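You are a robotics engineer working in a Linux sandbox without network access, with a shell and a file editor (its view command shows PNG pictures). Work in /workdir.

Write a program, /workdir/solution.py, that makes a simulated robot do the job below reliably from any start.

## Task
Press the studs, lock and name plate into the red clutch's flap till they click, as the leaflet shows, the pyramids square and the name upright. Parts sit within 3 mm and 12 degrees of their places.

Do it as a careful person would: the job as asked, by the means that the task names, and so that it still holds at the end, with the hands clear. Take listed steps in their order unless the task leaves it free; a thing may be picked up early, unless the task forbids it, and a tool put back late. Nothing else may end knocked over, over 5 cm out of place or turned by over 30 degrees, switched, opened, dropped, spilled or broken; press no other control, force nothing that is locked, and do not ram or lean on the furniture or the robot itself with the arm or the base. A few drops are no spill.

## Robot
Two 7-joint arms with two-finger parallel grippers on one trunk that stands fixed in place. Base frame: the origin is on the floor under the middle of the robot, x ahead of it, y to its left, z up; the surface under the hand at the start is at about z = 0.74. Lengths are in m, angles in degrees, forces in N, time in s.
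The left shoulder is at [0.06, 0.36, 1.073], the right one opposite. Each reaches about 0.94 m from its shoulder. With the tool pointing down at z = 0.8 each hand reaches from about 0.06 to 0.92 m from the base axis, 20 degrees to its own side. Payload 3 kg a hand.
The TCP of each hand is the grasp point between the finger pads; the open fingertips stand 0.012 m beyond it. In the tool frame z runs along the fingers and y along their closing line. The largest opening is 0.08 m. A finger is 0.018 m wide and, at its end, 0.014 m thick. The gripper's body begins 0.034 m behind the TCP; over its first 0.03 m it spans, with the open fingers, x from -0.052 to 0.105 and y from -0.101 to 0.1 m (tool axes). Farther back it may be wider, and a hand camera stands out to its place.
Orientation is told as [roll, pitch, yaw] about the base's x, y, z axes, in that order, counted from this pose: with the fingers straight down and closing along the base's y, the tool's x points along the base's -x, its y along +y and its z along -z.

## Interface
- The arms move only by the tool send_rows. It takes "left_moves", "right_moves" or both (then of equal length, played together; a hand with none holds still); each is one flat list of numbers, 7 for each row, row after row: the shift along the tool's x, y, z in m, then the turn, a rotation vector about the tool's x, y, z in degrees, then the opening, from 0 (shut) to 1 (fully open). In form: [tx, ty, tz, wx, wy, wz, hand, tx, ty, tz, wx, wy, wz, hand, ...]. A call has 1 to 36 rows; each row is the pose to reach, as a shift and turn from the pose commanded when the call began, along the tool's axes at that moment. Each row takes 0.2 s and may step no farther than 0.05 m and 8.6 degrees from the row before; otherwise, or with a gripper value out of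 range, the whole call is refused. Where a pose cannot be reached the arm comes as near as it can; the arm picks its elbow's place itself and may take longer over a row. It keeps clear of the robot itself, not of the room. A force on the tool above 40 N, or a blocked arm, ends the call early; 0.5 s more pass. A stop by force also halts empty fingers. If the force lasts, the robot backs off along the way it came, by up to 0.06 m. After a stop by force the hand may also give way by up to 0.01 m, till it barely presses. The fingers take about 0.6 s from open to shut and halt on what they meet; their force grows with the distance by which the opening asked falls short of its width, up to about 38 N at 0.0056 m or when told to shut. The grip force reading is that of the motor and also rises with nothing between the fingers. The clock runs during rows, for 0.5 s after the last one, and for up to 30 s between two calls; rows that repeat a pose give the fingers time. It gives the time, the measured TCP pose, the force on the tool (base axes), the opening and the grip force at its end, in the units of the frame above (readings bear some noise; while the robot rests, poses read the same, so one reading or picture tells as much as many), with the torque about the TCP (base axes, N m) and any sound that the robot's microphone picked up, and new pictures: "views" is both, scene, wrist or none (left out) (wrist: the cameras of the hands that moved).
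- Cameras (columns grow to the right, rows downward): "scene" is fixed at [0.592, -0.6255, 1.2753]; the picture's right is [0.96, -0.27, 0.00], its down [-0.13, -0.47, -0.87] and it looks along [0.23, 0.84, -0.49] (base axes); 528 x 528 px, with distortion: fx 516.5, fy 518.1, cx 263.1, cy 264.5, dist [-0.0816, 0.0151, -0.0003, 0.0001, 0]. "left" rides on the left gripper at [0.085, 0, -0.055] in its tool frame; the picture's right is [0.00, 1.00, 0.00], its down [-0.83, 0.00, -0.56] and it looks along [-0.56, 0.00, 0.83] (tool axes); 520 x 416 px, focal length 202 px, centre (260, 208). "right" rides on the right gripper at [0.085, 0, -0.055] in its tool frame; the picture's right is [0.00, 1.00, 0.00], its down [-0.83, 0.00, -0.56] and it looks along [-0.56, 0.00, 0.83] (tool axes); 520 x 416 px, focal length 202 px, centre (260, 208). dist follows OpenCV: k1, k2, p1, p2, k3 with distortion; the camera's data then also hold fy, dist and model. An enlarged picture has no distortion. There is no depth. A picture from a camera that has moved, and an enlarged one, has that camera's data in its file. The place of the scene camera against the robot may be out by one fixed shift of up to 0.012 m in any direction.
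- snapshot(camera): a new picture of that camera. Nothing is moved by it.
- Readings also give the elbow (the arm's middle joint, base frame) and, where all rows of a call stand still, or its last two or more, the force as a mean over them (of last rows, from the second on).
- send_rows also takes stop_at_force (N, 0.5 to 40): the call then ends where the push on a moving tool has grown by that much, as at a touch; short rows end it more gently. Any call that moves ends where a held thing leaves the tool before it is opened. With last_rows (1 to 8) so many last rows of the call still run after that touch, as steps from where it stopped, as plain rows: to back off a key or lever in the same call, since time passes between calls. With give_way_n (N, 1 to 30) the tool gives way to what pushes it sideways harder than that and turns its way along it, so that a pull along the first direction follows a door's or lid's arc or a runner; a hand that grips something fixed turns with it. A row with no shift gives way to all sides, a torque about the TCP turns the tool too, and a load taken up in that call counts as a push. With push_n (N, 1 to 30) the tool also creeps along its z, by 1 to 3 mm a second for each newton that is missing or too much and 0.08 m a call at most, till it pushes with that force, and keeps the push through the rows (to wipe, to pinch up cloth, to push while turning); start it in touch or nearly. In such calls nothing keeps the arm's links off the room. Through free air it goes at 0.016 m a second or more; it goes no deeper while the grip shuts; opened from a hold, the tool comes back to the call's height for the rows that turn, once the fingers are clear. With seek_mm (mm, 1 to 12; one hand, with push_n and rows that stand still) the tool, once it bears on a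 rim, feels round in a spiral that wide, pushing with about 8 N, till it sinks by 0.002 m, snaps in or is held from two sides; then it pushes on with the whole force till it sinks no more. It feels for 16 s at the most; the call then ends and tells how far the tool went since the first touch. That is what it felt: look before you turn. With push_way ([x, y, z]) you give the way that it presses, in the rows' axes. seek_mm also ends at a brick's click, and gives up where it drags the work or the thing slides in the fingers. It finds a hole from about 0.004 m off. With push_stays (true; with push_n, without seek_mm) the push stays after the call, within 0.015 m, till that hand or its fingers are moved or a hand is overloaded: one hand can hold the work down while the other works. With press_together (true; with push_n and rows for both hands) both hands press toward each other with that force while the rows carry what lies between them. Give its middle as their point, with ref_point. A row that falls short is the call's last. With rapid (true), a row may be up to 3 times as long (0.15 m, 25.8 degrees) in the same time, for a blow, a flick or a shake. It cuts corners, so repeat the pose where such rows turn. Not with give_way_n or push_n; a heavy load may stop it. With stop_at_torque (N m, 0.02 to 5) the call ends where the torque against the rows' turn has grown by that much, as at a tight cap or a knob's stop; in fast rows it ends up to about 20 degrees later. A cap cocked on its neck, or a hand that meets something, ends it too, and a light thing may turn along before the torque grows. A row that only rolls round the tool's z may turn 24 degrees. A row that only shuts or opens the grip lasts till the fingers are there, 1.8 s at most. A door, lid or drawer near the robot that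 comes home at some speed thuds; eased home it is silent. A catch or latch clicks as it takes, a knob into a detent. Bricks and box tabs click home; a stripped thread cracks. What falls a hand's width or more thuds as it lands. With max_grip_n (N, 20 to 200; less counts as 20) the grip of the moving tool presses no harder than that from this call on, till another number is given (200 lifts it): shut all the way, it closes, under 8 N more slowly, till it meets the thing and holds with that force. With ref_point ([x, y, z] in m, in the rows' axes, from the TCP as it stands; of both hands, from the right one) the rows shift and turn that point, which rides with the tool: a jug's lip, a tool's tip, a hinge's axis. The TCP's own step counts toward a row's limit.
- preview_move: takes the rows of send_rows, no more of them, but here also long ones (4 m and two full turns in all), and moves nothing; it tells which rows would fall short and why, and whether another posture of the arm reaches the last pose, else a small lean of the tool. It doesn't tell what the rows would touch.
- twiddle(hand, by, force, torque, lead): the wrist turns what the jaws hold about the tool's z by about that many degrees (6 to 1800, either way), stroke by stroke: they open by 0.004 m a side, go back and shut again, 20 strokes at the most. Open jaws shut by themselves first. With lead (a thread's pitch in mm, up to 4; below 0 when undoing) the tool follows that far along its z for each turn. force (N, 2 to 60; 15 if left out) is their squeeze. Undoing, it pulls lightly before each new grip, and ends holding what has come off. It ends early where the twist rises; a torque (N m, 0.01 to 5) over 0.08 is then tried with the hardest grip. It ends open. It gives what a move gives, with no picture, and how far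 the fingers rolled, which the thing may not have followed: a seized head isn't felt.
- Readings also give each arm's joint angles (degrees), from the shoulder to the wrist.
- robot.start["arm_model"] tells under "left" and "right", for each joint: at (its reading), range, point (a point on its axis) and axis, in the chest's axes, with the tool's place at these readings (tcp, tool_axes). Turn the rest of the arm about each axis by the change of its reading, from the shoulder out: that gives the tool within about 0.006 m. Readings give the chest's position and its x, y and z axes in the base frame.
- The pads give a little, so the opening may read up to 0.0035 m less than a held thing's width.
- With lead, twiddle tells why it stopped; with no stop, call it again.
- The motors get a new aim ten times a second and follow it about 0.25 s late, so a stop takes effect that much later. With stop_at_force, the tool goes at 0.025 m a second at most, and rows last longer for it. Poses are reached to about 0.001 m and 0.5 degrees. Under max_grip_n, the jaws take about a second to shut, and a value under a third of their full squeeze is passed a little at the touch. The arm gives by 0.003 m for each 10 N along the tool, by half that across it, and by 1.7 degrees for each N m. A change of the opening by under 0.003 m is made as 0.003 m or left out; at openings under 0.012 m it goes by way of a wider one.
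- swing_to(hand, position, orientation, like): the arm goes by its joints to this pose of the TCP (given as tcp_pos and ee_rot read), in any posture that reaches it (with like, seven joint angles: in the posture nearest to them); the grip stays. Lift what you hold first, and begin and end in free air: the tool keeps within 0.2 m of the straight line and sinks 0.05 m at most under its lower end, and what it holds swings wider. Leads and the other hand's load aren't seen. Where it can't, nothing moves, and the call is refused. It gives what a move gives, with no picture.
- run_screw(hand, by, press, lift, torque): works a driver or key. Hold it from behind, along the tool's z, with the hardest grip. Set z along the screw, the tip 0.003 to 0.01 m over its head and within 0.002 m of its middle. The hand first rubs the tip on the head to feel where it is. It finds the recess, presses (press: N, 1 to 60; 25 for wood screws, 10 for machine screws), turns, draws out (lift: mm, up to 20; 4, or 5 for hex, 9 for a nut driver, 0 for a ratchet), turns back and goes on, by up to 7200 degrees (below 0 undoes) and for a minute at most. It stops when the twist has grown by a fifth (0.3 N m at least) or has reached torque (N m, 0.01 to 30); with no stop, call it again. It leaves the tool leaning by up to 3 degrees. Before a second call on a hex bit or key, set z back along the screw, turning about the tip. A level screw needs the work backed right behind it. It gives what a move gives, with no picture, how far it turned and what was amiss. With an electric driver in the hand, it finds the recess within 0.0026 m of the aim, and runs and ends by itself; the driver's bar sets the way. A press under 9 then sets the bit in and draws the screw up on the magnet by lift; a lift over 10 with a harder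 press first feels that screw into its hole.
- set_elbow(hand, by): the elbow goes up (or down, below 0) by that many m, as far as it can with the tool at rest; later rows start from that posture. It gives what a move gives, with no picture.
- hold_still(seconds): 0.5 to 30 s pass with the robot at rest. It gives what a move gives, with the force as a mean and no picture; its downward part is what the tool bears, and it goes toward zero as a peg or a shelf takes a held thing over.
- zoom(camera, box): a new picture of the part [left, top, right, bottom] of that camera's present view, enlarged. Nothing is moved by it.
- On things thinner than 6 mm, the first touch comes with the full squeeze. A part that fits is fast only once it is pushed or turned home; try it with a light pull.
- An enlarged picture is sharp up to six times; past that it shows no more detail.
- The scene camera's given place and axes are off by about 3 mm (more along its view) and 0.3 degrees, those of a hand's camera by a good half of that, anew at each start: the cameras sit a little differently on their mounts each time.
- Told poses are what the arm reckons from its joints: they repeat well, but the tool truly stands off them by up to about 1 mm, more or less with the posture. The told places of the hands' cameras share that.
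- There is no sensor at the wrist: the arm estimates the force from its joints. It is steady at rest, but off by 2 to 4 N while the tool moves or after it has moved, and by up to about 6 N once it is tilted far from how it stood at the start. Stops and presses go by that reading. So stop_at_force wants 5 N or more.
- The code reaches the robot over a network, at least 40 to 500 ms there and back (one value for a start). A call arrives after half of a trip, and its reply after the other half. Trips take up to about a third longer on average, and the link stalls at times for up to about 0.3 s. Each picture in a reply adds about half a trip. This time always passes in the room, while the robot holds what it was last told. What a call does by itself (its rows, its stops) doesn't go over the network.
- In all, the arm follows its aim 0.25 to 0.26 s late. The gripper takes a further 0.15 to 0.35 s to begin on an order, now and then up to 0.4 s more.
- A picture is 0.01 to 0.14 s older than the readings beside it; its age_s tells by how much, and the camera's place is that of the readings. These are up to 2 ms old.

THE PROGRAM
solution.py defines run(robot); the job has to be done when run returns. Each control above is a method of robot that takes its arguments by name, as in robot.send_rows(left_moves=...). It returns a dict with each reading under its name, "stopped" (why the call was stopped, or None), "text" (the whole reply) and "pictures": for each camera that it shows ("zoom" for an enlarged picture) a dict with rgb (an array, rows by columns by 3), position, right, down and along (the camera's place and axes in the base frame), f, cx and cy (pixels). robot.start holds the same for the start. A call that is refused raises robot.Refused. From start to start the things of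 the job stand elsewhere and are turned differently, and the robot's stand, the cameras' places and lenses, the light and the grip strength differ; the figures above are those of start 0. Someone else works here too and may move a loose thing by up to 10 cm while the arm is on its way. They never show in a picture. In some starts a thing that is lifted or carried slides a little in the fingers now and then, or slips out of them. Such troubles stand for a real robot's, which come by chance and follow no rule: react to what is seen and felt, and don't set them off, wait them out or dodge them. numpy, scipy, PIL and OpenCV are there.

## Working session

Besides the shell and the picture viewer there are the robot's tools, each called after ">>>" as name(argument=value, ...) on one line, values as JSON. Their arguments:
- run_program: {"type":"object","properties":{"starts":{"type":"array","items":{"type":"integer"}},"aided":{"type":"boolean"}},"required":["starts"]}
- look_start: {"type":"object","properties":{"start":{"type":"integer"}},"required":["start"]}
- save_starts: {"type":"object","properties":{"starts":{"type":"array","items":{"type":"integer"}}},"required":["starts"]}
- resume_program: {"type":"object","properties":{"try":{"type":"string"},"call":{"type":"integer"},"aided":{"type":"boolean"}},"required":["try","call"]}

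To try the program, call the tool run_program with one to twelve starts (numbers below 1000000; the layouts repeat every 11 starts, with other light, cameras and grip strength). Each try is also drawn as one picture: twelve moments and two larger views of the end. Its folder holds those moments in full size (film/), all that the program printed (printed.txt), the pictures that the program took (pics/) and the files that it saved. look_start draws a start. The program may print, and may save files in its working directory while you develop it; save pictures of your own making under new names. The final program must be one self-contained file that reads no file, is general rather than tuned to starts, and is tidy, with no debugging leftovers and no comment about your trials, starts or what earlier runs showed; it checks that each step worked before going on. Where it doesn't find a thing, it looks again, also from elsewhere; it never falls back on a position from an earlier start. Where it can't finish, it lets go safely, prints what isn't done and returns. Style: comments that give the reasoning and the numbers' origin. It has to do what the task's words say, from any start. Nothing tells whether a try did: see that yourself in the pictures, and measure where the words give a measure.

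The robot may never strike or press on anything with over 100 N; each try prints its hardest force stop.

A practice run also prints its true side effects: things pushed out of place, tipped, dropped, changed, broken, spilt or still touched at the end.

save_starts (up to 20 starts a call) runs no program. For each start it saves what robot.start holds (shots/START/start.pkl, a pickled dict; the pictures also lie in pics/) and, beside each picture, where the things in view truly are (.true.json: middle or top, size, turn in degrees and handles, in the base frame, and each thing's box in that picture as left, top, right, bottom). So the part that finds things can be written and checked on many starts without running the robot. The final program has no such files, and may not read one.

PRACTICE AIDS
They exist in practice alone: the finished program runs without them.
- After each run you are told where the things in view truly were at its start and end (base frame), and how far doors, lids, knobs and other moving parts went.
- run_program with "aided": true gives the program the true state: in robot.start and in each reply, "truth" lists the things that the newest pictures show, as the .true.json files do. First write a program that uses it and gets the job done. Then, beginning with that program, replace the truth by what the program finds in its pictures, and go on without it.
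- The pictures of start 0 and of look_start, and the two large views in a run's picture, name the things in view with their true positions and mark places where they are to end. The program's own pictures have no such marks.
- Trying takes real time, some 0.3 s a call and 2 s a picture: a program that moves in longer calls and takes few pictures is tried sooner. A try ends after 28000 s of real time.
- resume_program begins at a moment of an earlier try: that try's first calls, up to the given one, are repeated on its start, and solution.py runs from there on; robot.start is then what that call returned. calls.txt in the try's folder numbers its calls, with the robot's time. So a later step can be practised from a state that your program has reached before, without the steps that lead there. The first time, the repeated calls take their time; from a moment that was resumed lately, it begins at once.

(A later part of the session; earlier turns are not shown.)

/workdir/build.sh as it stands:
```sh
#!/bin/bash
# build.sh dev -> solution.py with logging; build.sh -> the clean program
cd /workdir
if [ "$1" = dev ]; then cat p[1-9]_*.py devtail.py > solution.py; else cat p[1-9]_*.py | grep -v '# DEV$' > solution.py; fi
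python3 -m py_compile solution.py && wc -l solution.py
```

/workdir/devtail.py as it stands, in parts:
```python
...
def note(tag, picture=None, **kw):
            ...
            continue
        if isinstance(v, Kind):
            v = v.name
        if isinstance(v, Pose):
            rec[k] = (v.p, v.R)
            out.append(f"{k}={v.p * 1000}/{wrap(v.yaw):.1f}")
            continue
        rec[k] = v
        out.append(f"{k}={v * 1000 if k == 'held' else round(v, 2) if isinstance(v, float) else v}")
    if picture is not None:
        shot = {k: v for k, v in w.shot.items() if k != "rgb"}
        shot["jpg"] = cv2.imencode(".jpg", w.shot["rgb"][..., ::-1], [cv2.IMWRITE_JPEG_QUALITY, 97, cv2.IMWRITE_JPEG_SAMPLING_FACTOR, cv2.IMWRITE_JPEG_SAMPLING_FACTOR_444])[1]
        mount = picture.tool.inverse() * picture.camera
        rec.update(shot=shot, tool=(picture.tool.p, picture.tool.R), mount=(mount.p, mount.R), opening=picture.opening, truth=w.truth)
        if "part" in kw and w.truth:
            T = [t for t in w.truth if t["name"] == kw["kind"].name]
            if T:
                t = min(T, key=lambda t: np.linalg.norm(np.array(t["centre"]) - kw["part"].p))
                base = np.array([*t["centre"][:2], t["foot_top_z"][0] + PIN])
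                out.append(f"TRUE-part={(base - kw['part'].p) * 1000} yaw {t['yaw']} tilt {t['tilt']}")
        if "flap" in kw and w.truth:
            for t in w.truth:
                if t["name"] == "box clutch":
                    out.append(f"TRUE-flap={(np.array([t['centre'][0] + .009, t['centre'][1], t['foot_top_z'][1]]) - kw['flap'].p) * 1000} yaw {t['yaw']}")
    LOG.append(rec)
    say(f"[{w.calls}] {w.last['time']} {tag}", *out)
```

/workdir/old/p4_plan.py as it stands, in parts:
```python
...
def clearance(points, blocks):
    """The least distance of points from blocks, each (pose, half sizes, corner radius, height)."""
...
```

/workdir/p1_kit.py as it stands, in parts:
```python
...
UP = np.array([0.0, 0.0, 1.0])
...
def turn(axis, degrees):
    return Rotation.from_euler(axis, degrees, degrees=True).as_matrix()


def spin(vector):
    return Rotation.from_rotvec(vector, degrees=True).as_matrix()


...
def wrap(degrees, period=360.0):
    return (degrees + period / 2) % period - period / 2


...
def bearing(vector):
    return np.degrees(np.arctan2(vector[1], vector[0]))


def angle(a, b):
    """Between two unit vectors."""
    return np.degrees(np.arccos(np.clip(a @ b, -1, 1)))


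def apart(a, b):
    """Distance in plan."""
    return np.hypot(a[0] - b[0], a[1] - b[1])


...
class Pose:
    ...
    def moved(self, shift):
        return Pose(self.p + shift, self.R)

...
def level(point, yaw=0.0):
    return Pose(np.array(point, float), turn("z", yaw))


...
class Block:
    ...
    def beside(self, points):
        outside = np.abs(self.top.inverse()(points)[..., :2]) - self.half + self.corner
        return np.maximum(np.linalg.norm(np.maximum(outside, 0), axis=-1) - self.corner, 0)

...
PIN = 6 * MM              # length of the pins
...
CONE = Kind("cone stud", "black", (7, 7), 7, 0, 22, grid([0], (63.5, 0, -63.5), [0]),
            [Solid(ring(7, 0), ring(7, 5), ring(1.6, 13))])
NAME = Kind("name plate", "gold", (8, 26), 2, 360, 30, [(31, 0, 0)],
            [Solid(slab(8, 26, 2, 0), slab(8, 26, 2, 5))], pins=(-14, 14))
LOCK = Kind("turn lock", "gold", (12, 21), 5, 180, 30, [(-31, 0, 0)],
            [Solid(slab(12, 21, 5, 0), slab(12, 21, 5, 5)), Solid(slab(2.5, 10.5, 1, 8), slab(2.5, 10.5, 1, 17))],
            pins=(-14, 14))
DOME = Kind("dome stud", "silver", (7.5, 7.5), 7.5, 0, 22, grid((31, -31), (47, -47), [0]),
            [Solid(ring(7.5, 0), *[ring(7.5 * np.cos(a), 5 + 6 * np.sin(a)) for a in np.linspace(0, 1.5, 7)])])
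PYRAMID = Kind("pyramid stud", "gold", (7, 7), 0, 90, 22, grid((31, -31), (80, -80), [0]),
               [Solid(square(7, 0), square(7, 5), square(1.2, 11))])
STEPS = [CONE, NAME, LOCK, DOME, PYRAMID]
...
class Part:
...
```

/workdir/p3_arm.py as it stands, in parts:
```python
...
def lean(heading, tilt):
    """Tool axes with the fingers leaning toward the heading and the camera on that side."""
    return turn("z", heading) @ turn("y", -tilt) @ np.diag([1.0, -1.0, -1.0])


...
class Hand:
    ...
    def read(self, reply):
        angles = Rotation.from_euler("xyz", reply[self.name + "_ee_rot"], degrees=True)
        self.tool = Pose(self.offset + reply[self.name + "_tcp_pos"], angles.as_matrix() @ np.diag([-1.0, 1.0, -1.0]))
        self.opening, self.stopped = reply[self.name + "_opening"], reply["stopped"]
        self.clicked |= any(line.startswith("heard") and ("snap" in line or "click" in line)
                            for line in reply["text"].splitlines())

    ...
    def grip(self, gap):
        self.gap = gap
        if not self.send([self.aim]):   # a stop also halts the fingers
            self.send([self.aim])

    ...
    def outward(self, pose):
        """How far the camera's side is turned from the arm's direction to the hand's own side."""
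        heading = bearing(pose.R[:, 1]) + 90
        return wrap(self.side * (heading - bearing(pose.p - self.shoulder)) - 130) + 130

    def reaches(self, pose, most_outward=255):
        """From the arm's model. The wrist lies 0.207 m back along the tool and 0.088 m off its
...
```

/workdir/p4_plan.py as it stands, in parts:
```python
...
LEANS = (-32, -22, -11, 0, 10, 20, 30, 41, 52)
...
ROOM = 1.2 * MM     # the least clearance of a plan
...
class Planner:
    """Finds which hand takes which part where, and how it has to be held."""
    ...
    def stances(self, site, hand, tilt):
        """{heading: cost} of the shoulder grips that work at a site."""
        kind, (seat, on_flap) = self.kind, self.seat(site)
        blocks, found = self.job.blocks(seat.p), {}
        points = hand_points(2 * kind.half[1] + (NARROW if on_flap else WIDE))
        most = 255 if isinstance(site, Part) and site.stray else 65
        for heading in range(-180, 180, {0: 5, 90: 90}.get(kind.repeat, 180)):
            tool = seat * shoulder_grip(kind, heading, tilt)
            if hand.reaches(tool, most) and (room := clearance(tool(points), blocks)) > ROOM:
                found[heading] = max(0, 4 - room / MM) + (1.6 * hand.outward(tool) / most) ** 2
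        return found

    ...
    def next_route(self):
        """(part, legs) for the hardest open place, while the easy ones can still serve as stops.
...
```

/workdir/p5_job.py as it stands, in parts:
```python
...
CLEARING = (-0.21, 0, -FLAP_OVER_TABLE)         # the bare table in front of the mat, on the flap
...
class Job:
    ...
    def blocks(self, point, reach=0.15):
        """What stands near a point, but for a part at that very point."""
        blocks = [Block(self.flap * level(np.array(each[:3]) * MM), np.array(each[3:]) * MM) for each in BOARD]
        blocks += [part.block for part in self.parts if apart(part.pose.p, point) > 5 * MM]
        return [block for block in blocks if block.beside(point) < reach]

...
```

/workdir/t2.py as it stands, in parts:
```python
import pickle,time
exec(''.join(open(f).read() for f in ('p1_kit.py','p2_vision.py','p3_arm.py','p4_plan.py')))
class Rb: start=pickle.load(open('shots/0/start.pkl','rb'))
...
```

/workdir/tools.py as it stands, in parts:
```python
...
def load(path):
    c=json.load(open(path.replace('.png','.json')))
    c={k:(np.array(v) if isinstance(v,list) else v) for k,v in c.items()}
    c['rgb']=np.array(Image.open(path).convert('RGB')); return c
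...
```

```bash
cd /workdir && cat > t10.py <<'EOF'
import re,pickle,time,sys
exec("\n".join(l for f in ('p1_kit','p2_vision','p3_arm','p4_plan','p5_job') for l in open(f+'.py').read().split("\n") if not l.endswith('# DEV')))
np.set_printoptions(precision=1,suppress=True,linewidth=200)
class R0: start=pickle.load(open('shots/0/start.pkl','rb'))
def world(yc):
    job=Job(R0); job.flap=level([.795,yc,.7908]); z=.7643
    job.parts=[Part(PYRAMID,level([.771,yc+y,z])) for y in (.166,.212,.258,.304)]+[Part(DOME,level([.771,yc-y,z])) for y in (.166,.212,.258,.304)]
    job.parts+=[Part(CONE,level([.851,yc+y,z])) for y in (.179,.225,.271)]+[Part(LOCK,level([.851,yc-.189,z])),Part(NAME,level([.851,yc-.275,z]))]
    return job
def step(job,kind,show=False):
    t=time.time(); part,legs=Planner(job,kind).next_route()
    if show: print(f"{kind.name:12s} {time.time()-t:.1f}s",part.pose.p*1000,[(l.hand.name,l.tilt,round(bearing(l.grip.R[:,0])),l.heading,l.place and (l.place.on_flap.p[:2]*1000).tolist(),round(float(l.cost),1)) for l in legs])
    place=legs[-1].place; place.part=part; part.home=True; part.pose=job.flap*place.on_flap; part.stray=False
if __name__=='__main__':
    for yc in (.122,.022,-.028):
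        job=world(yc); print(yc)
        for kind in STEPS:
            for _ in kind.places: step(job,kind,True)
EOF
python3 t10.py
```

```text
0.122
cone stud    0.4s [851.  301.  764.3] [('left', 20, -5, -20, [0.0, -63.5], 6.0)]
cone stud    0.2s [851.  347.  764.3] [('left', 20, 0, -20, [0.0, 0.0], 6.0)]
cone stud    0.1s [851.  393.  764.3] [('left', 20, 0, -15, [0.0, 63.5], 6.0)]
name plate   0.0s [ 851.  -153.   764.3] [('right', 26, 0, 0, [-31.0, 0.0], 10.8), ('left', 20, 0, 0, [31.0, 0.0], 6.4)]
turn lock    0.0s [851.  -67.  764.3] [('right', 26, 0, 0, [-31.0, 0.0], 11.0)]
dome stud    0.6s [771.  -90.  764.3] [('left', 20, -30, 40, [-31.0, 47.0], 7.8)]
dome stud    0.5s [771.  -44.  764.3] [('left', 20, -25, 35, [31.0, 47.0], 7.5)]
dome stud    0.3s [ 771.  -182.   764.3] [('right', 20, 15, 65, [-31.0, -47.0], 6.7), ('left', 20, -40, -35, [31.0, -47.0], 6.3)]
dome stud    0.2s [ 771.  -136.   764.3] [('right', 20, 15, 65, [-31.0, -47.0], 6.7)]
pyramid stud 0.1s [771.  380.  764.3] [('left', 20, 0, 0, [-31.0, -80.0], 8.4)]
pyramid stud 0.0s [771.  334.  764.3] [('left', 20, 0, 0, [31.0, -80.0], 8.3)]
pyramid stud 0.0s [771.  426.  764.3] [('left', 20, 0, 0, [-31.0, 80.0], 8.1)]
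pyramid stud 0.0s [771.  288.  764.3] [('left', 20, 0, 0, [31.0, 80.0], 8.1)]
0.022
cone stud    0.4s [851.  293.  764.3] [('left', 20, -5, -30, [0.0, -63.5], 6.0)]
cone stud    0.3s [851.  201.  764.3] [('left', 20, -10, -20, [0.0, 63.5], 6.0)]
cone stud    0.1s [851.  247.  764.3] [('left', 20, -10, -25, [0.0, 0.0], 6.0)]
name plate   0.0s [ 851.  -253.   764.3] [('right', 23, 0, 0, [31.0, 0.0], 7.5)]
turn lock    0.0s [ 851.  -167.   764.3] [('right', 20, 0, 0, [-31.0, 0.0], 6.6)]
dome stud    0.6s [ 771.  -236.   764.3] [('right', 20, 10, 60, [-31.0, -47.0], 7.2), ('left', 23, -40, -55, [31.0, 47.0], 7.9)]
dome stud    0.5s [ 771.  -282.   764.3] [('right', 23, 5, 55, [31.0, -47.0], 7.6)]
dome stud    0.4s [ 771.  -190.   764.3] [('right', 20, 15, 60, [-31.0, -47.0], 7.2)]
dome stud    0.2s [ 771.  -144.   764.3] [('right', 20, 15, 40, [-31.0, 47.0], 6.0)]
pyramid stud 0.1s [771.  326.  764.3] [('left', 20, 0, 0, [-31.0, -80.0], 8.6), ('right', 20, 0, 0, [31.0, -80.0], 10.6)]
pyramid stud 0.1s [771.  280.  764.3] [('left', 20, 0, 0, [-31.0, -80.0], 8.6)]
pyramid stud 0.0s [771.  234.  764.3] [('left', 20, 0, 0, [-31.0, 80.0], 8.3)]
pyramid stud 0.0s [771.  188.  764.3] [('left', 20, 0, 0, [31.0, 80.0], 8.3)]
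-0.028
cone stud    0.4s [851.  151.  764.3] [('left', 23, -15, -30, [0.0, -63.5], 7.0)]
cone stud    0.3s [851.  243.  764.3] [('left', 20, -10, -30, [0.0, 0.0], 6.0)]
cone stud    0.1s [851.  197.  764.3] [('left', 20, -10, -25, [0.0, 63.5], 6.0)]
name plate   0.0s [ 851.  -303.   764.3] [('right', 20, 0, 0, [31.0, 0.0], 6.3)]
turn lock    0.0s [ 851.  -217.   764.3] [('right', 20, 0, 0, [-31.0, 0.0], 6.4)]
dome stud    0.6s [ 771.  -240.   764.3] [('right', 20, 10, -40, [-31.0, -47.0], 8.3)]
dome stud    0.5s [ 771.  -286.   764.3] [('right', 23, 5, 55, [31.0, -47.0], 7.7)]
dome stud    0.4s [ 771.  -194.   764.3] [('right', 23, 15, 35, [31.0, 47.0], 7.2)]
dome stud    0.2s [ 771.  -332.   764.3] [('right', 20, 0, 40, [-31.0, 47.0], 6.1)]
pyramid stud 0.1s [771.  276.  764.3] [('left', 20, 0, 0, [-31.0, 80.0], 8.4), ('right', 20, 0, 0, [31.0, -80.0], 10.8)]
pyramid stud 0.1s [771.  230.  764.3] [('left', 23, 0, 0, [-31.0, -80.0], 9.8)]
pyramid stud 0.0s [771.  184.  764.3] [('left', 20, 0, 0, [-31.0, 80.0], 8.5)]
pyramid stud 0.0s [771.  138.  764.3] [('left', 20, 0, 0, [31.0, 80.0], 8.5)]
```

```bash
cd /workdir && cat > t11.py <<'EOF'
exec(open('t10.py').read().split("if __name__")[0])
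from multiprocessing import Pool
REST={CONE:(0,45,90,124),DOME:(0,43,90,162,180),PYRAMID:(0,43,90,137),NAME:(0,40,90,180),LOCK:(0,27,90,180)}
def rest(job,kind,xy,R):
    pose=Pose(np.r_[xy,0.9],R); pts=pose(kind.points)
    B=job.blocks(pose.p)
    tops=np.max([np.where(b.beside(pts)==0,b.top.p[2],0) for b in B],0)
    return pose.moved(-(pts[:,2]-tops).min()*UP), np.ptp(tops)
def one(seed):
    rng=np.random.default_rng(seed); yc=rng.choice([.122,.022,-.028]); job=world(yc)
    n=rng.integers(13); seq=[k for k in STEPS for _ in k.places]
    for k in seq[:n]: step(job,k)
    kind=seq[n]; part,legs=Planner(job,kind).next_route(); job.parts.remove(part)
    while True:
        f=rng.choice([0,0,0,.3,.6,1]); xy=(part.pose.p*(1-f)+f*job.flap(legs[0].place.on_flap.p))[:2]+rng.normal(size=2)*0.018
        T=rng.choice(REST[kind]); yaw=rng.uniform(0,360) if len(kind.pins)==1 else rng.normal()*25
        pose,uneven=rest(job,kind,xy,turn('z',yaw)@turn('y',T*rng.choice([-1,1])))
        if uneven==0 and pose.p[2]<0.803 and all(apart(p.pose.p,xy)>0.017+p.kind.half[1]/2 for p in job.parts): break
    out=f"{seed} yc {yc} {kind.name:12s} at {(pose.p-job.flap.p)*1000} tilt {T} yaw {wrap(yaw):.0f}:"; t=time.time()
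    for i in range(6):
        p=Part(kind,pose,stray=True); job.parts.append(p)
        try: _,legs=Planner(job,kind).next_route()
        except Trouble as e: out+=" STUCK"; break
        l=legs[0]; tool=pose*l.grip
        if l.place: out+=f" -> {l.hand.name[0]} out {l.hand.outward(tool):.0f} off {angle(tool.R[:,2],-UP):.0f} legs {len(legs)} OK"; break
        job.parts.remove(p); spot=job.flap(CLEARING)
        R=lean(bearing(spot-l.hand.shoulder)+70*l.hand.side,l.tilt)@l.grip.R.T
        t2=angle(R[:,2],UP); 
        out+=f" [{l.hand.name[0]} out {l.hand.outward(tool):.0f} {np.degrees(np.arcsin(-tool.R[2,0]))*-1:.0f}>{l.tilt:.0f} left {t2:.0f} c{l.cost:.1f}]"
        new=min(REST[kind],key=lambda r:abs(r-t2)-(15 if r==REST[kind][1] else 0))
        ax=np.cross(UP,R[:,2]); ax/=np.linalg.norm(ax)+1e-9
        R=spin(ax*(new-t2))@R
        if kind is PYRAMID and new: R=turn('z',bearing(R[:,2]))@turn('y',new)
        pose,_=rest(job,kind,spot[:2],R)
    else: out+=" LOOP"
    return out+f" ({time.time()-t:.0f}s)"
if __name__=='__main__':
    for o in Pool(2).map(one,range(int(sys.argv[1]),int(sys.argv[2]))): print(o)
EOF
OMP_NUM_THREADS=1 python3 t11.py 0 70
```

```text
0 yc -0.028 dome stud    at [ -23.3 -345.9  -28. ] tilt 180 yaw 12: [r out 79 -32>52 left 96 c11.2] [r out 252 52>-32 left 6 c4.0] -> r out 2 off 20 legs 1 OK (1s)
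1 yc 0.022 dome stud    at [  14.9 -173.3  -28. ] tilt 180 yaw 112: [r out 161 -32>52 left 96 c11.6] [r out 251 52>-32 left 6 c3.9] -> l out 2 off 23 legs 1 OK (2s)
2 yc -0.028 name plate   at [  48.6 -318.9  -33.9] tilt 40 yaw 45: [r out 136 -0>-28 left 12 c3.1] -> r out 250 off 20 legs 1 OK (0s)
3 yc -0.028 cone stud    at [ 19.6 266.8 -32.1] tilt 90 yaw 41: [l out 54 -11>52 left 27 c6.4] -> r out 9 off 19 legs 1 OK (1s)
4 yc -0.028 pyramid stud at [-35.2 168.7 -32. ] tilt 90 yaw -164: [l out 203 -11>52 left 29 c9.3] -> l out 92 off 20 legs 1 OK (1s)
5 yc -0.028 pyramid stud at [-46.2 240.8 -32. ] tilt 90 yaw -9: [l out 187 -32>52 left 7 c4.5] -> l out -20 off 20 legs 1 OK (0s)
6 yc 0.022 dome stud    at [ -53.5 -229.4  -34. ] tilt 43 yaw -117: -> r out 129 off 23 legs 1 OK (0s)
7 yc -0.028 dome stud    at [ -33.1 -109.4  -28. ] tilt 180 yaw 108: [r out 107 10>52 left 138 c21.7] [r out 252 52>-32 left 78 c9.7] [r out 248 -32>52 left 6 c3.8] -> r out 1 off 20 legs 1 OK (5s)
8 yc -0.028 turn lock    at [-32.   15.5   6. ] tilt 0 yaw 38: [l out 153 0>0 left 0 c2.9] -> l out -17 off 20 legs 1 OK (0s)
9 yc 0.022 pyramid stud at [-23.3  84.5   6. ] tilt 0 yaw 157: -> l out -3 off 20 legs 1 OK (0s)
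10 yc -0.028 pyramid stud at [-38.1 170.8 -33. ] tilt 0 yaw -175: -> l out 22 off 29 legs 1 OK (0s)
11 yc 0.122 cone stud    at [44.4 80.8  4.9] tilt 45 yaw 53: -> l out 245 off 22 legs 1 OK (0s)
12 yc 0.022 name plate   at [  44.7 -298.8  -33. ] tilt 0 yaw 25: -> r out -19 off 23 legs 1 OK (0s)
13 yc -0.028 pyramid stud at [-11.  134.1 -30.1] tilt 137 yaw 28: [l out 94 -32>52 left 67 c18.2] -> l out 37 off 20 legs 1 OK (2s)
14 yc 0.122 pyramid stud at [-35.8  71.8   4.9] tilt 43 yaw -129: -> l out 63 off 20 legs 1 OK (0s)
15 yc -0.028 pyramid stud at [-54.  152.7 -30.1] tilt 137 yaw -154: [l out 204 -32>52 left 56 c11.4] -> l out 86 off 20 legs 1 OK (1s)
16 yc 0.022 dome stud    at [ -9.5 -94.4   7.4] tilt 90 yaw -136: [r out -23 0>52 left 38 c6.6] -> r out 70 off 20 legs 1 OK (1s)
17 yc -0.028 pyramid stud at [-67.1 173.3 -34.1] tilt 43 yaw -1: -> l out 17 off 17 legs 1 OK (0s)
18 yc -0.028 dome stud    at [ -15.7 -115.8  -28.1] tilt 162 yaw -43: [r out 107 -22>52 left 93 c13.3] [r out 237 52>-32 left 6 c3.5] -> r out -0 off 23 legs 1 OK (3s)
19 yc 0.022 dome stud    at [ -17.5 -141.5  -28. ] tilt 180 yaw -30: [r out 143 -32>52 left 96 c11.4] [r out 251 52>-32 left 6 c3.9] -> l out -1 off 23 legs 1 OK (2s)
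20 yc -0.028 name plate   at [  81.1 -269.3  -33.9] tilt 40 yaw 10: [r out -6 30>-20 left 10 c4.5] -> r out 70 off 20 legs 1 OK (0s)
21 yc 0.122 pyramid stud at [-56.2 242.4 -32. ] tilt 90 yaw -133: [l out 45 52>-32 left 6 c4.3] -> l out -20 off 20 legs 1 OK (0s)
22 yc -0.028 turn lock    at [   6.5 -143.5  -33. ] tilt 0 yaw 36: [r out 154 -32>-32 left 0 c5.2] -> l out -5 off 20 legs 1 OK (1s)
23 yc 0.122 pyramid stud at [-42.1 -78.4   6. ] tilt 0 yaw 91: -> l out 116 off 20 legs 1 OK (0s)
24 yc 0.022 turn lock    at [  40.6 -155.3  -33.3] tilt 27 yaw -28: [r out 46 10>36 left 1 c4.0] -> l out 0 off 20 legs 1 OK (0s)
25 yc 0.022 cone stud    at [ -9.6 -41.    6. ] tilt 0 yaw 1: -> l out -32 off 20 legs 1 OK (0s)
26 yc -0.028 dome stud    at [  13.3 -166.6  -34. ] tilt 43 yaw -67: [r out 77 0>-32 left 11 c5.0] -> r out 2 off 23 legs 1 OK (1s)
27 yc 0.122 pyramid stud at [ -6.6 238.5 -34.1] tilt 43 yaw -25: [l out 180 10>52 left 17 c9.4] -> l out -25 off 20 legs 1 OK (1s)
28 yc 0.022 pyramid stud at [-45.5  69.7   8.9] tilt 137 yaw -136: [r out 138 -32>52 left 60 c14.9] -> l out -25 off 20 legs 1 OK (2s)
29 yc -0.028 cone stud    at [ 40.6 148.9 -30.4] tilt 124 yaw -50: [l out 117 -22>-32 left 115 c16.4] [l out 97 52>-32 left 40 c6.6] -> r out 179 off 19 legs 1 OK (2s)
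30 yc 0.122 name plate   at [-48.   24.8   6. ] tilt 0 yaw 26: -> l out 43 off 20 legs 1 OK (0s)
31 yc 0.022 pyramid stud at [ -2.4 201.2 -32. ] tilt 90 yaw 76: [l out 206 0>52 left 67 c20.4] -> l out 140 off 20 legs 1 OK (2s)
32 yc -0.028 cone stud    at [-0.5 75.2  6.9] tilt 90 yaw -113: [l out 98 -32>52 left 10 c5.8] -> l out -0 off 20 legs 1 OK (1s)
33 yc -0.028 dome stud    at [  -6.8 -210.5  -33. ] tilt 0 yaw 90: -> r out 4 off 20 legs 1 OK (1s)
34 yc 0.122 cone stud    at [102.3 187.7 -30.4] tilt 124 yaw 174: [l out -2 20>52 left 92 c11.2] [l out 249 52>-32 left 6 c3.4] -> l out 0 off 20 legs 1 OK (2s)
35 yc 0.122 turn lock    at [ 24.5 -62.4   5.7] tilt 27 yaw 36: [l out 57 30>52 left 5 c3.4] -> l out 71 off 20 legs 1 OK (0s)
36 yc 0.022 cone stud    at [ 45.7 157.6 -33. ] tilt 0 yaw 51: -> l out 54 off 20 legs 1 OK (0s)
37 yc 0.122 pyramid stud at [-49.8 168.5 -32. ] tilt 90 yaw 115: [l out 150 -11>52 left 40 c12.3] -> l out 18 off 20 legs 1 OK (1s)
38 yc 0.122 dome stud    at [ -15.9 -138.5  -28. ] tilt 180 yaw 174: [r out 150 -32>52 left 96 c11.5] [l out 179 52>-32 left 6 c3.8] -> l out 0 off 20 legs 1 OK (2s)
39 yc -0.028 dome stud    at [ -51.  -266.3  -33. ] tilt 0 yaw 91: -> r out -1 off 23 legs 1 OK (0s)
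40 yc 0.022 pyramid stud at [-37.6 317.8 -32. ] tilt 90 yaw -111: [l out 91 10>52 left 51 c19.2] -> r out 26 off 20 legs 1 OK (2s)
41 yc 0.022 pyramid stud at [  8.9 123.4 -30.1] tilt 137 yaw -54: [l out 126 -22>52 left 65 c11.5] -> l out 81 off 20 legs 1 OK (1s)
42 yc 0.122 pyramid stud at [  6.  141.3 -34.1] tilt 43 yaw 34: -> l out 41 off 11 legs 1 OK (0s)
43 yc 0.022 dome stud    at [   3.7 -179.1  -31.6] tilt 90 yaw -146: [r out 170 -32>52 left 10 c6.4] -> r out -0 off 20 legs 1 OK (1s)
44 yc -0.028 cone stud    at [ 28.3 128.9 -34.1] tilt 45 yaw 58: [l out 109 -22>20 left 22 c8.9] -> l out -23 off 19 legs 1 OK (1s)
45 yc -0.028 dome stud    at [ 11.4 -23.    7.4] tilt 90 yaw -176: [r out 32 10>52 left 49 c12.7] -> r out 52 off 20 legs 1 OK (2s)
46 yc 0.022 pyramid stud at [-18.7 138.5 -30.1] tilt 137 yaw -82: [l out 116 10>-32 left 95 c11.3] [l out 68 52>-32 left 6 c3.7] -> l out -20 off 20 legs 1 OK (1s)
47 yc 0.122 pyramid stud at [-60.3 121.7 -30.1] tilt 137 yaw -12: [l out 100 -11>52 left 102 c19.1] [l out 114 -32>52 left 6 c3.6] -> l out -20 off 20 legs 1 OK (3s)
48 yc 0.122 dome stud    at [-15.5  35.5  10.9] tilt 162 yaw 76: [l out 91 -32>52 left 78 c10.0] [l out 249 52>-32 left 6 c3.6] -> l out -1 off 20 legs 1 OK (2s)
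49 yc 0.122 turn lock    at [-26.7 -27.3  11.9] tilt 90 yaw 3: [l out 25 -11>52 left 27 c6.4] -> l out 68 off 7 legs 1 OK (0s)
50 yc -0.028 pyramid stud at [-16.2  30.2   8.9] tilt 137 yaw 85: [r out 122 -32>52 left 53 c16.0] -> r out 69 off 20 legs 1 OK (1s)
51 yc 0.022 pyramid stud at [-38.4 198.  -33. ] tilt 0 yaw 177: -> l out 188 off 20 legs 1 OK (0s)
52 yc -0.028 dome stud    at [-27.6  50.2   5. ] tilt 43 yaw -19: -> r out 41 off 63 legs 1 OK (0s)
53 yc -0.028 cone stud    at [38.5 16.8  6.9] tilt 90 yaw 38: [r out 169 -32>52 left 7 c4.8] -> l out -1 off 20 legs 1 OK (1s)
54 yc 0.122 cone stud    at [ 78.4 302.5 -32.1] tilt 90 yaw 31: [l out 25 10>52 left 48 c7.3] -> l out 70 off 19 legs 1 OK (1s)
55 yc -0.028 pyramid stud at [-33.7  81.3   8.9] tilt 137 yaw 177: [l out 24 0>52 left 85 c13.1] [l out 246 52>-32 left 6 c4.0] -> l out -20 off 20 legs 1 OK (1s)
56 yc 0.022 pyramid stud at [  8.2 319.8 -33. ] tilt 0 yaw -164: -> l out 17 off 20 legs 2 OK (0s)
57 yc 0.122 dome stud    at [ -45.3 -265.1  -28. ] tilt 180 yaw 121: [r out 192 -32>52 left 96 c11.5] [l out 179 52>-32 left 6 c3.8] -> l out -1 off 20 legs 1 OK (1s)
58 yc 0.022 turn lock    at [  24.3 -146.6  -27.1] tilt 90 yaw -18: STUCK (0s)
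59 yc -0.028 dome stud    at [ -43.6 -137.8  -34. ] tilt 43 yaw -39: -> r out 54 off 20 legs 1 OK (0s)
60 yc 0.122 turn lock    at [-26.7  14.6  11.9] tilt 90 yaw 8: [l out 208 -32>52 left 6 c4.4] -> l out 67 off 11 legs 1 OK (0s)
61 yc 0.022 turn lock    at [   9.3 -181.   -33. ] tilt 0 yaw -36: [r out 225 0>0 left 0 c6.9] -> l out -7 off 20 legs 1 OK (0s)
62 yc 0.022 dome stud    at [-35.4 -84.1   5. ] tilt 43 yaw 8: [r out 18 10>52 left 2 c3.3] -> l out 1 off 20 legs 1 OK (1s)
63 yc 0.022 dome stud    at [-60.9 -48.6  11. ] tilt 180 yaw 72: [r out 106 -32>52 left 96 c11.3] [r out 251 52>-32 left 6 c3.9] -> l out 2 off 20 legs 1 OK (2s)
64 yc 0.022 pyramid stud at [ 5.1 91.4  7. ] tilt 90 yaw -51: [l out -32 0>52 left 38 c9.1] -> l out 67 off 20 legs 1 OK (1s)
65 yc 0.122 cone stud    at [ 89.2 177.4 -30.4] tilt 124 yaw 174: [l out -1 10>52 left 82 c11.2] [l out 249 52>-32 left 6 c3.4] -> l out 1 off 20 legs 1 OK (1s)
66 yc -0.028 pyramid stud at [ 11.2 127.6 -33. ] tilt 0 yaw 82: [l out 99 -11>-12 left 1 c2.9] -> l out -18 off 20 legs 1 OK (0s)
67 yc -0.028 dome stud    at [ -55.7 -206.3  -34. ] tilt 43 yaw 110: [r out 81 10>-32 left 1 c5.2] -> r out 0 off 23 legs 1 OK (2s)
68 yc 0.022 dome stud    at [   5.3 -226.6  -28. ] tilt 180 yaw -9: [r out 187 -32>52 left 96 c11.3] [r out 251 52>-32 left 6 c3.9] -> l out -2 off 23 legs 1 OK (2s)
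69 yc 0.122 dome stud    at [  19.7 -167.7  -31.6] tilt 90 yaw 172: [r out 223 -11>52 left 29 c7.8] -> l out 20 off 20 legs 1 OK (1s)
```

```bash
cd /workdir && python3 - <<'EOF'
s=open('p4_plan.py').read()
s=s.replace('''            if hand.reaches(tool, most) and (room := clearance(tool(points), blocks)) > ROOM:
''','''            if (angle(tool.R[:, 2], -UP) < LEANS[-1] and hand.reaches(tool, most)
                    and (room := clearance(tool(points), blocks)) > ROOM):
''')
open('p4_plan.py','w').write(s)
s=open('devtail.py').read()
s=s.replace('''                base = np.array([*t["centre"][:2], t["foot_top_z"][0] + PIN])
                out.append(f"TRUE-part={(base - kw['part'].p) * 1000} yaw {t['yaw']} tilt {t['tilt']}")''','''                base = np.array([*t["centre"][:2], t["foot_top_z"][0] + PIN])
                if t["tilt"] > 10:
                    base = np.array(t["centre"]) - kw["part"].R[:, 2] * (kw["kind"].height - PIN) / 2
                out.append(f"TRUE-part={(base - kw['part'].p) * 1000} yaw {t['yaw']} tilt {t['tilt']}")''')
s=s.replace('''round(v, 2) if isinstance(v, float) else v}")''','''round(float(v), 2) if isinstance(v, float) else v}".replace("\\n", ""))''')
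open('devtail.py','w').write(s)
EOF
./build.sh dev
```

```text
1367 solution.py
```

>>> run_program(starts=[0,2,3,6], aided=true)

```text
start 0: the program ran to its end; ended at 499 s after 234 calls; force stops 0; side effects: none; picture: runs/023_start0/film.png
truly, at the start (base frame, m): pyramid stud middle [0.771, 0.426, 0.767], turned -90.0 degrees; pyramid stud middle [0.771, 0.38, 0.767], turned -90.0 degrees; pyramid stud middle [0.771, 0.334, 0.767], turned -90.0 degrees; pyramid stud middle [0.771, 0.288, 0.767], turned -90.0 degrees; dome stud middle [0.771, -0.044, 0.767], turned -90.0 degrees; dome stud middle [0.771, -0.09, 0.767], turned -90.0 degrees; dome stud middle [0.771, -0.136, 0.767], turned -90.0 degrees; dome stud middle [0.771, -0.182, 0.767], turned -90.0 degrees; cone stud middle [0.851, 0.393, 0.768], turned -90.0 degrees; cone stud middle [0.851, 0.347, 0.768], turned -90.0 degrees; cone stud middle [0.851, 0.301, 0.768], turned -90.0 degrees; turn lock middle [0.851, -0.067, 0.77], turned -90.0 degrees; name plate middle [0.851, -0.153, 0.764], turned -90.0 degrees; box clutch middle [0.786, 0.122, 0.771], turned -90.0 degrees; clutch board middle [0.826, 0.122, 0.752], turned -90.0 degrees
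truly, at the end (base frame, m): pyramid stud middle [0.761, 0.202, 0.793], turned -90.0 degrees; pyramid stud middle [0.762, 0.042, 0.793], turned -91.0 degrees; pyramid stud middle [0.824, 0.042, 0.793], turned -90.0 degrees; pyramid stud middle [0.823, 0.202, 0.793], turned -89.0 degrees; dome stud middle [0.823, 0.169, 0.793], turned -30.0 degrees; dome stud middle [0.761, 0.169, 0.793], turned -19.0 degrees; dome stud middle [0.762, 0.075, 0.793], turned -40.0 degrees; dome stud middle [0.824, 0.075, 0.793], turned -34.0 degrees; cone stud middle [0.792, 0.186, 0.794], turned -80.0 degrees; cone stud middle [0.792, 0.122, 0.794], turned -110.0 degrees; cone stud middle [0.793, 0.059, 0.794], turned -106.0 degrees; turn lock middle [0.761, 0.122, 0.796], turned -90.0 degrees; name plate middle [0.823, 0.122, 0.79], turned -90.0 degrees
All parts have clicked home.

start 2: the program ran to its end; ended at 374 s after 228 calls; force stops 0; side effects: none; picture: runs/023_start2/film.png
truly, at the start (base frame, m): pyramid stud middle [0.771, 0.326, 0.767], turned -90.0 degrees; pyramid stud middle [0.771, 0.28, 0.767], turned -90.0 degrees; pyramid stud middle [0.771, 0.234, 0.767], turned -90.0 degrees; pyramid stud middle [0.771, 0.188, 0.767], turned -90.0 degrees; dome stud middle [0.771, -0.144, 0.767], turned -90.0 degrees; dome stud middle [0.771, -0.19, 0.767], turned -90.0 degrees; dome stud middle [0.771, -0.236, 0.767], turned -90.0 degrees; dome stud middle [0.771, -0.282, 0.767], turned -90.0 degrees; cone stud middle [0.851, 0.293, 0.768], turned -90.0 degrees; cone stud middle [0.851, 0.247, 0.768], turned -90.0 degrees; cone stud middle [0.851, 0.201, 0.768], turned -90.0 degrees; turn lock middle [0.851, -0.167, 0.77], turned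 -90.0 degrees; name plate middle [0.851, -0.253, 0.764], turned -90.0 degrees
truly, at the end (base frame, m): pyramid stud middle [0.824, -0.058, 0.793], turned -90.0 degrees; pyramid stud middle [0.762, -0.058, 0.793], turned -90.0 degrees; pyramid stud middle [0.762, 0.102, 0.793], turned -90.0 degrees; pyramid stud middle [0.824, 0.102, 0.793], turned -90.0 degrees; dome stud middle [0.762, 0.069, 0.793], turned -65.0 degrees; dome stud middle [0.762, -0.025, 0.793], turned -45.0 degrees; dome stud middle [0.824, 0.069, 0.793], turned -56.0 degrees; dome stud middle [0.824, -0.025, 0.793], turned -42.0 degrees; cone stud middle [0.793, -0.042, 0.794], turned -111.0 degrees; cone stud middle [0.793, 0.085, 0.794], turned -99.0 degrees; cone stud middle [0.793, 0.022, 0.794], turned -104.0 degrees; turn lock middle [0.762, 0.022, 0.796], turned -90.0 degrees; name plate middle [0.824, 0.022, 0.79], turned -90.0 degrees
All parts have clicked home.

start 3: the program ran to its end; ended at 380 s after 218 calls; force stops 0; side effects: none; picture: runs/023_start3/film.png
truly, at the start (base frame, m): pyramid stud middle [0.771, 0.276, 0.767], turned -90.0 degrees; pyramid stud middle [0.771, 0.23, 0.767], turned -90.0 degrees; pyramid stud middle [0.771, 0.184, 0.767], turned -90.0 degrees; pyramid stud middle [0.771, 0.138, 0.767], turned -90.0 degrees; dome stud middle [0.771, -0.194, 0.767], turned -90.0 degrees; dome stud middle [0.771, -0.24, 0.767], turned -90.0 degrees; dome stud middle [0.771, -0.286, 0.767], turned -90.0 degrees; dome stud middle [0.771, -0.332, 0.767], turned -90.0 degrees; cone stud middle [0.851, 0.243, 0.768], turned -90.0 degrees; cone stud middle [0.851, 0.197, 0.768], turned -90.0 degrees; cone stud middle [0.851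, 0.151, 0.768], turned -90.0 degrees; turn lock middle [0.851, -0.217, 0.77], turned -90.0 degrees; name plate middle [0.851, -0.303, 0.764], turned -90.0 degrees; box clutch middle [0.786, -0.028, 0.771], turned -90.0 degrees
truly, at the end (base frame, m): pyramid stud middle [0.823, -0.108, 0.793], turned -89.0 degrees; pyramid stud middle [0.761, -0.108, 0.793], turned -90.0 degrees; pyramid stud middle [0.761, 0.052, 0.793], turned -90.0 degrees; pyramid stud middle [0.823, 0.052, 0.793], turned -90.0 degrees; dome stud middle [0.761, 0.019, 0.793], turned -65.0 degrees; dome stud middle [0.761, -0.075, 0.793], turned -141.0 degrees; dome stud middle [0.823, -0.075, 0.793], turned -42.0 degrees; dome stud middle [0.823, 0.019, 0.793], turned -54.0 degrees; cone stud middle [0.792, 0.035, 0.794], turned -102.0 degrees; cone stud middle [0.792, -0.028, 0.794], turned -108.0 degrees; cone stud middle [0.792, -0.092, 0.794], turned -105.0 degrees; turn lock middle [0.761, -0.028, 0.796], turned -89.0 degrees; name plate middle [0.823, -0.028, 0.79], turned -90.0 degrees
truly, parts that move: parcel scale switch turns from -7 (shut) to 7 (open) degrees: -7 at the start, -7 to -7 on the way, -7 at the end
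All parts have clicked home.

start 6: the program ran to its end; ended at 454 s after 234 calls; force stops 0; side effects: none; picture: runs/023_start6/film.png
truly, at the start (base frame, m): pyramid stud middle [0.771, 0.426, 0.767], turned -90.0 degrees; pyramid stud middle [0.771, 0.38, 0.767], turned -90.0 degrees; pyramid stud middle [0.771, 0.334, 0.767], turned -90.0 degrees; pyramid stud middle [0.771, 0.288, 0.767], turned -90.0 degrees; dome stud middle [0.771, -0.044, 0.767], turned -90.0 degrees; dome stud middle [0.771, -0.09, 0.767], turned -90.0 degrees; dome stud middle [0.771, -0.136, 0.767], turned -90.0 degrees; dome stud middle [0.771, -0.182, 0.767], turned -90.0 degrees; cone stud middle [0.851, 0.393, 0.768], turned -90.0 degrees; cone stud middle [0.851, 0.347, 0.768], turned -90.0 degrees; cone stud middle [0.851, 0.301, 0.768], turned -90.0 degrees; turn lock middle [0.851, -0.067, 0.77], turned -90.0 degrees; name plate middle [0.851, -0.153, 0.764], turned -90.0 degrees
truly, at the end (base frame, m): pyramid stud middle [0.824, 0.202, 0.793], turned -89.0 degrees; pyramid stud middle [0.763, 0.042, 0.793], turned -90.0 degrees; pyramid stud middle [0.825, 0.042, 0.793], turned -90.0 degrees; pyramid stud middle [0.762, 0.202, 0.793], turned -90.0 degrees; dome stud middle [0.825, 0.169, 0.793], turned -31.0 degrees; dome stud middle [0.763, 0.169, 0.793], turned -20.0 degrees; dome stud middle [0.763, 0.075, 0.793], turned -39.0 degrees; dome stud middle [0.825, 0.075, 0.793], turned -35.0 degrees; cone stud middle [0.794, 0.186, 0.794], turned -105.0 degrees; cone stud middle [0.794, 0.122, 0.794], turned -110.0 degrees; cone stud middle [0.794, 0.059, 0.794], turned -103.0 degrees; turn lock middle [0.763, 0.122, 0.796], turned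 -90.0 degrees; name plate middle [0.825, 0.122, 0.79], turned -90.0 degrees
truly, parts that move: parcel scale switch turns from -7 (shut) to 7 (open) degrees: -7 at the start, -7 to -7 on the way, -7 at the end
All parts have clicked home.
```

```bash
cd /workdir && cat runs/023_start0/printed.txt runs/023_start6/printed.txt; grep -n -A32 "left the tool" runs/023_start0/log.txt | cut -c1-260 | head -70; grep -n -A25 "left the tool" runs/023_start6/log.txt | cut -c1-260 | head -50; grep -h " end " runs/023*/log.txt
```

```text
All parts have clicked home.
All parts have clicked home.
[233] 493.8 end off=[1.  0.1 0.2 0.1 0.1 0.9 1.5 0.8 1.4 0.4 1.2 0.5 1. ] yaw=[ 0.   0.   0.   0.3  1.3  0.   0.   0.   0.   0.6 -0.5  1.1 -0.8]
[227] 370.0 end off=[0.3 0.  0.2 0.4 0.1 1.6 2.  1.7 1.7 1.3 1.5 1.1 1.1] yaw=[ 0.   0.   0.  -0.3 -0.9  0.   0.   0.   0.   0.4 -0.  -0.3 -0.1]
[217] 375.7 end off=[0.7 0.4 0.2 0.  0.  1.5 1.8 1.4 1.7 0.7 1.3 0.4 0.9] yaw=[ 0.   0.   0.  -0.2 -0.3  0.   0.   0.   0.   0.1 -0.3  1.1 -0.6]
[233] 448.9 end off=[0.7 0.1 0.6 0.  0.2 1.3 1.5 1.2 1.4 0.7 0.6 0.5 0.5] yaw=[ 0.   0.   0.  -0.1 -0.7  0.   0.   0.   0.   0.8 -0.2  2.3 -0.6]
```

```bash
cd /workdir && cut -c1-250 runs/023_start0/log.txt | sed -n 1,22p; grep -h "   \[" runs/023*/log.txt | cut -c1-250; grep -h "seek\|touch" runs/023*/log.txt | cut -d' ' -f3- | awk '{printf "%s; ", $0}'
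```

```text
[9] 20.2 flap flap=[794.  122.2 791.6]/0.2 holes=15 TRUE-flap=[ 1.  -0.2 -1.6] yaw -90.0
[16] 39.2 heights seen=791.0 felt=[791.1 790.4]
[19] 45.7 rails count=7
[22] 52.8 rails count=13
[22] 52.8 LEG kind=cone stud hand=left out=-0.71 grip=[ 2.3 -0.2 15.9] off=20.0 play=8.0 tilt=20.0 give=-25 to=[  0.  -63.5] cost=6.0
[25] 61.0 take kind=cone stud part=[850.7 301.  764.2]/0.0 was=[850.8 300.6 764.2]/0.0 fit=1.09 TRUE-part=[ 0.3 -0.  -0.2] yaw -90.0 tilt 0
[28] 65.7 gripped kind=cone stud part=[850.7 301.  764.2]/0.0 opening=11.9 width=14.0 TRUE-part=[ 0.3 -0.   0.8] yaw -89.0 tilt 0
[31] 71.5 give kind=cone stud part=[793.3  58.4 820.7]/0.2 flap=[794.  121.2 791.2]/0.2 holes=4 held=[-7.6  0.  14.1] TRUE-part=[0.7 0.6 0.3] yaw -109.0 tilt 0 TRUE-flap=[ 1.   0.8 -1.2] yaw -90.0
[33] 76.6 touch at=[ 0.  -0.1  0.9] stopped=True
[34] 79.4 press moved=[-0.1  0.5 -2.2] click=True F=[-0.9, 0.9, 2.1],[-0.6, 0.8, -0.5]
[36] 82.9 LEG kind=cone stud hand=left out=0.97 grip=[ 2.4  0.  15.9] off=20.0 play=8.0 tilt=20.0 give=-20 to=[0. 0.] cost=6.0
[38] 86.8 take kind=cone stud part=[851.4 346.4 764.2]/0.0 was=[850.6 346.5 764.2]/0.0 fit=1.0 TRUE-part=[-0.4  0.6 -0.2] yaw -90.0 tilt 0
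[41] 91.5 gripped kind=cone stud part=[851.4 346.4 764.2]/0.0 opening=12.2 width=14.0 TRUE-part=[-0.4 -0.4  0.8] yaw -90.0 tilt 0
[44] 96.9 give kind=cone stud part=[792.5 121.5 820.9]/0.3 flap=[794.7 121.2 791.2]/0.3 holes=7 held=[-8.   0.  14.2] TRUE-part=[-0.5  0.5  0.1] yaw -110.0 tilt 0 TRUE-flap=[ 0.3  0.8 -1.2] yaw -90.0
[46] 101.8 touch at=[-0.3  0.4  1. ] stopped=True
[47] 104.4 press moved=[ 0.6 -0.6 -2.3] click=True F=[-0.8, -0.6, 3.9],[0.4, 1.5, 0.6]
[49] 107.9 LEG kind=cone stud hand=left out=-2.31 grip=[ 2.4  0.  15.9] off=20.0 play=8.0 tilt=20.0 give=-15 to=[ 0.  63.5] cost=6.0
[51] 111.5 take kind=cone stud part=[851.4 392.8 764.2]/0.0 was=[850.6 392.  764.2]/0.0 fit=1.04 TRUE-part=[-0.4  0.2 -0.2] yaw -90.0 tilt 0
[54] 116.3 gripped kind=cone stud part=[851.4 392.8 764.2]/0.0 opening=12.4 width=14.0 TRUE-part=[-0.4  1.2 -0.2] yaw -90.0 tilt 1
[57] 121.9 give kind=cone stud part=[793.  185.4 820.9]/0.2 flap=[794.5 121.1 791. ]/0.2 holes=6 held=[-7.3 -0.  14.6] TRUE-part=[0.  0.6 0.1] yaw -78.0 tilt 1 TRUE-flap=[ 0.5  0.9 -1. ] yaw -90.0
[59] 126.8 touch at=[ 0.2 -0.   0.8] stopped=True
[60] 129.6 press moved=[ 0.1 -0.2 -2.4] click=True F=[0.4, 0.3, 3.3],[-0.2, 0.8, 0.2]
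   [74] 174.0 ['the right tool went since the first touch: [-0.0042, 0.0011, -0.0005]']
   [102] 186.9 ['the right tool went since the first touch: [-0.0022, -0.0013, 0.0002]', 'stopped in row 5 (right hand): it sank and bears again, or is held from two sides; the commanded pose is now the measured one']
touch at=[ 0.  -0.1  0.9] stopped=True; touch at=[-0.3  0.4  1. ] stopped=True; touch at=[ 0.2 -0.   0.8] stopped=True; touch at=[0.1 0.2 4.3] stopped=True;  [74] 174.0 ['the right tool went since the first touch: [-0.0042, 0.0011, -0.0005]']; seek at=[-3.9  1.6 -0.3]; touch at=[ 0.2 -0.3  2.7] stopped=True; touch at=[ 0.3 -0.   1.6] stopped=True; touch at=[ 0.4 -0.5  0.8] stopped=True; touch at=[ 0.1 -0.5  1. ] stopped=True; touch at=[ 0.7 -0.   1.3] stopped=True; touch at=[ 0.2 -0.2  1.1] stopped=True; touch at=[ 0.5 -0.3  1.3] stopped=True; touch at=[ 0.5 -0.1  0.8] stopped=True; touch at=[ 0.1 -0.2  1.3] stopped=True; touch at=[ 0.1 -0.3  1.3] stopped=True; touch at=[ 0.2 -0.1  1.2] stopped=True; touch at=[0.3 0.2 1.3] stopped=True; touch at=[0.5 0.1 0.8] stopped=True; touch at=[0.5 0.1 1.1] stopped=True; touch at=[ 0.7 -0.1  1.6] stopped=True; touch at=[0.5 0.2 1.4] stopped=True; touch at=[ 0.2 -0.1  1.4] stopped=True; touch at=[-0.2 -0.1  1.4] stopped=True; touch at=[ 0.4 -0.4  0.8] stopped=True; touch at=[0.2 0.1 1.4] stopped=True; touch at=[0.2 0.1 0.8] stopped=True; touch at=[-0.6 -0.2  1.1] stopped=True; touch at=[0.2 0.2 1.1] stopped=True; touch at=[-0.2 -0.3  1.2] stopped=True; touch at=[0.3 0.2 1.1] stopped=True; touch at=[ 0.5 -0.   1.1] stopped=True; touch at=[ 0.4 -0.3  1.3] stopped=True; touch at=[ 0.6 -0.2  1.3] stopped=True; touch at=[ 0.5 -0.1  1.2] stopped=True; touch at=[0.3 0.1 1.2] stopped=True; touch at=[0.4 0.  1.2] stopped=True; touch at=[-0.  -0.4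  3.8] stopped=True;  [102] 186.9 ['the right tool went since the first touch: [-0.0022, -0.0013, 0.0002]', 'stopped in row 5 (right hand): it sank and bears again, or is held from two sides; the commanded pose is now the measured one']; seek at=[-1.6 -1.2  1.3]; touch at=[-0.1 -0.1  1.1] stopped=True; touch at=[ 0.2 -0.1  1.1] stopped=True; touch at=[0.4 0.3 1. ] stopped=True; touch at=[-0.1 -0.   1.6] stopped=True; touch at=[0.5 0.  1.2] stopped=True; touch at=[ 0.2 -0.2  1.2] stopped=True; touch at=[ 0.1 -0.1  1.7] stopped=True; touch at=[ 0.6 -0.4  1.1] stopped=True; touch at=[ 0.8 -0.2  1. ] stopped=True; touch at=[ 0.3 -0.1  1. ] stopped=True; touch at=[ 0.4 -0.2  0.9] stopped=True; touch at=[0.5 0.1 0. ] stopped=True; touch at=[-0.2 -0.2  2.4] stopped=True; touch at=[0.6 0.2 1.5] stopped=True; touch at=[-0.2 -0.6  1.1] stopped=True; touch at=[-0.3 -0.2  1.2] stopped=True; touch at=[ 0.3 -0.1  1.1] stopped=True; touch at=[ 0.4 -0.1  1.1] stopped=True; touch at=[ 0.1 -0.8  1. ] stopped=True; touch at=[-0.3  0.3  1.1] stopped=True; touch at=[ 0.  -0.5  2.4] stopped=True; touch at=[-0.1 -0.   0.9] stopped=True; touch at=[ 0.  -0.1  0.9] stopped=True; 
```

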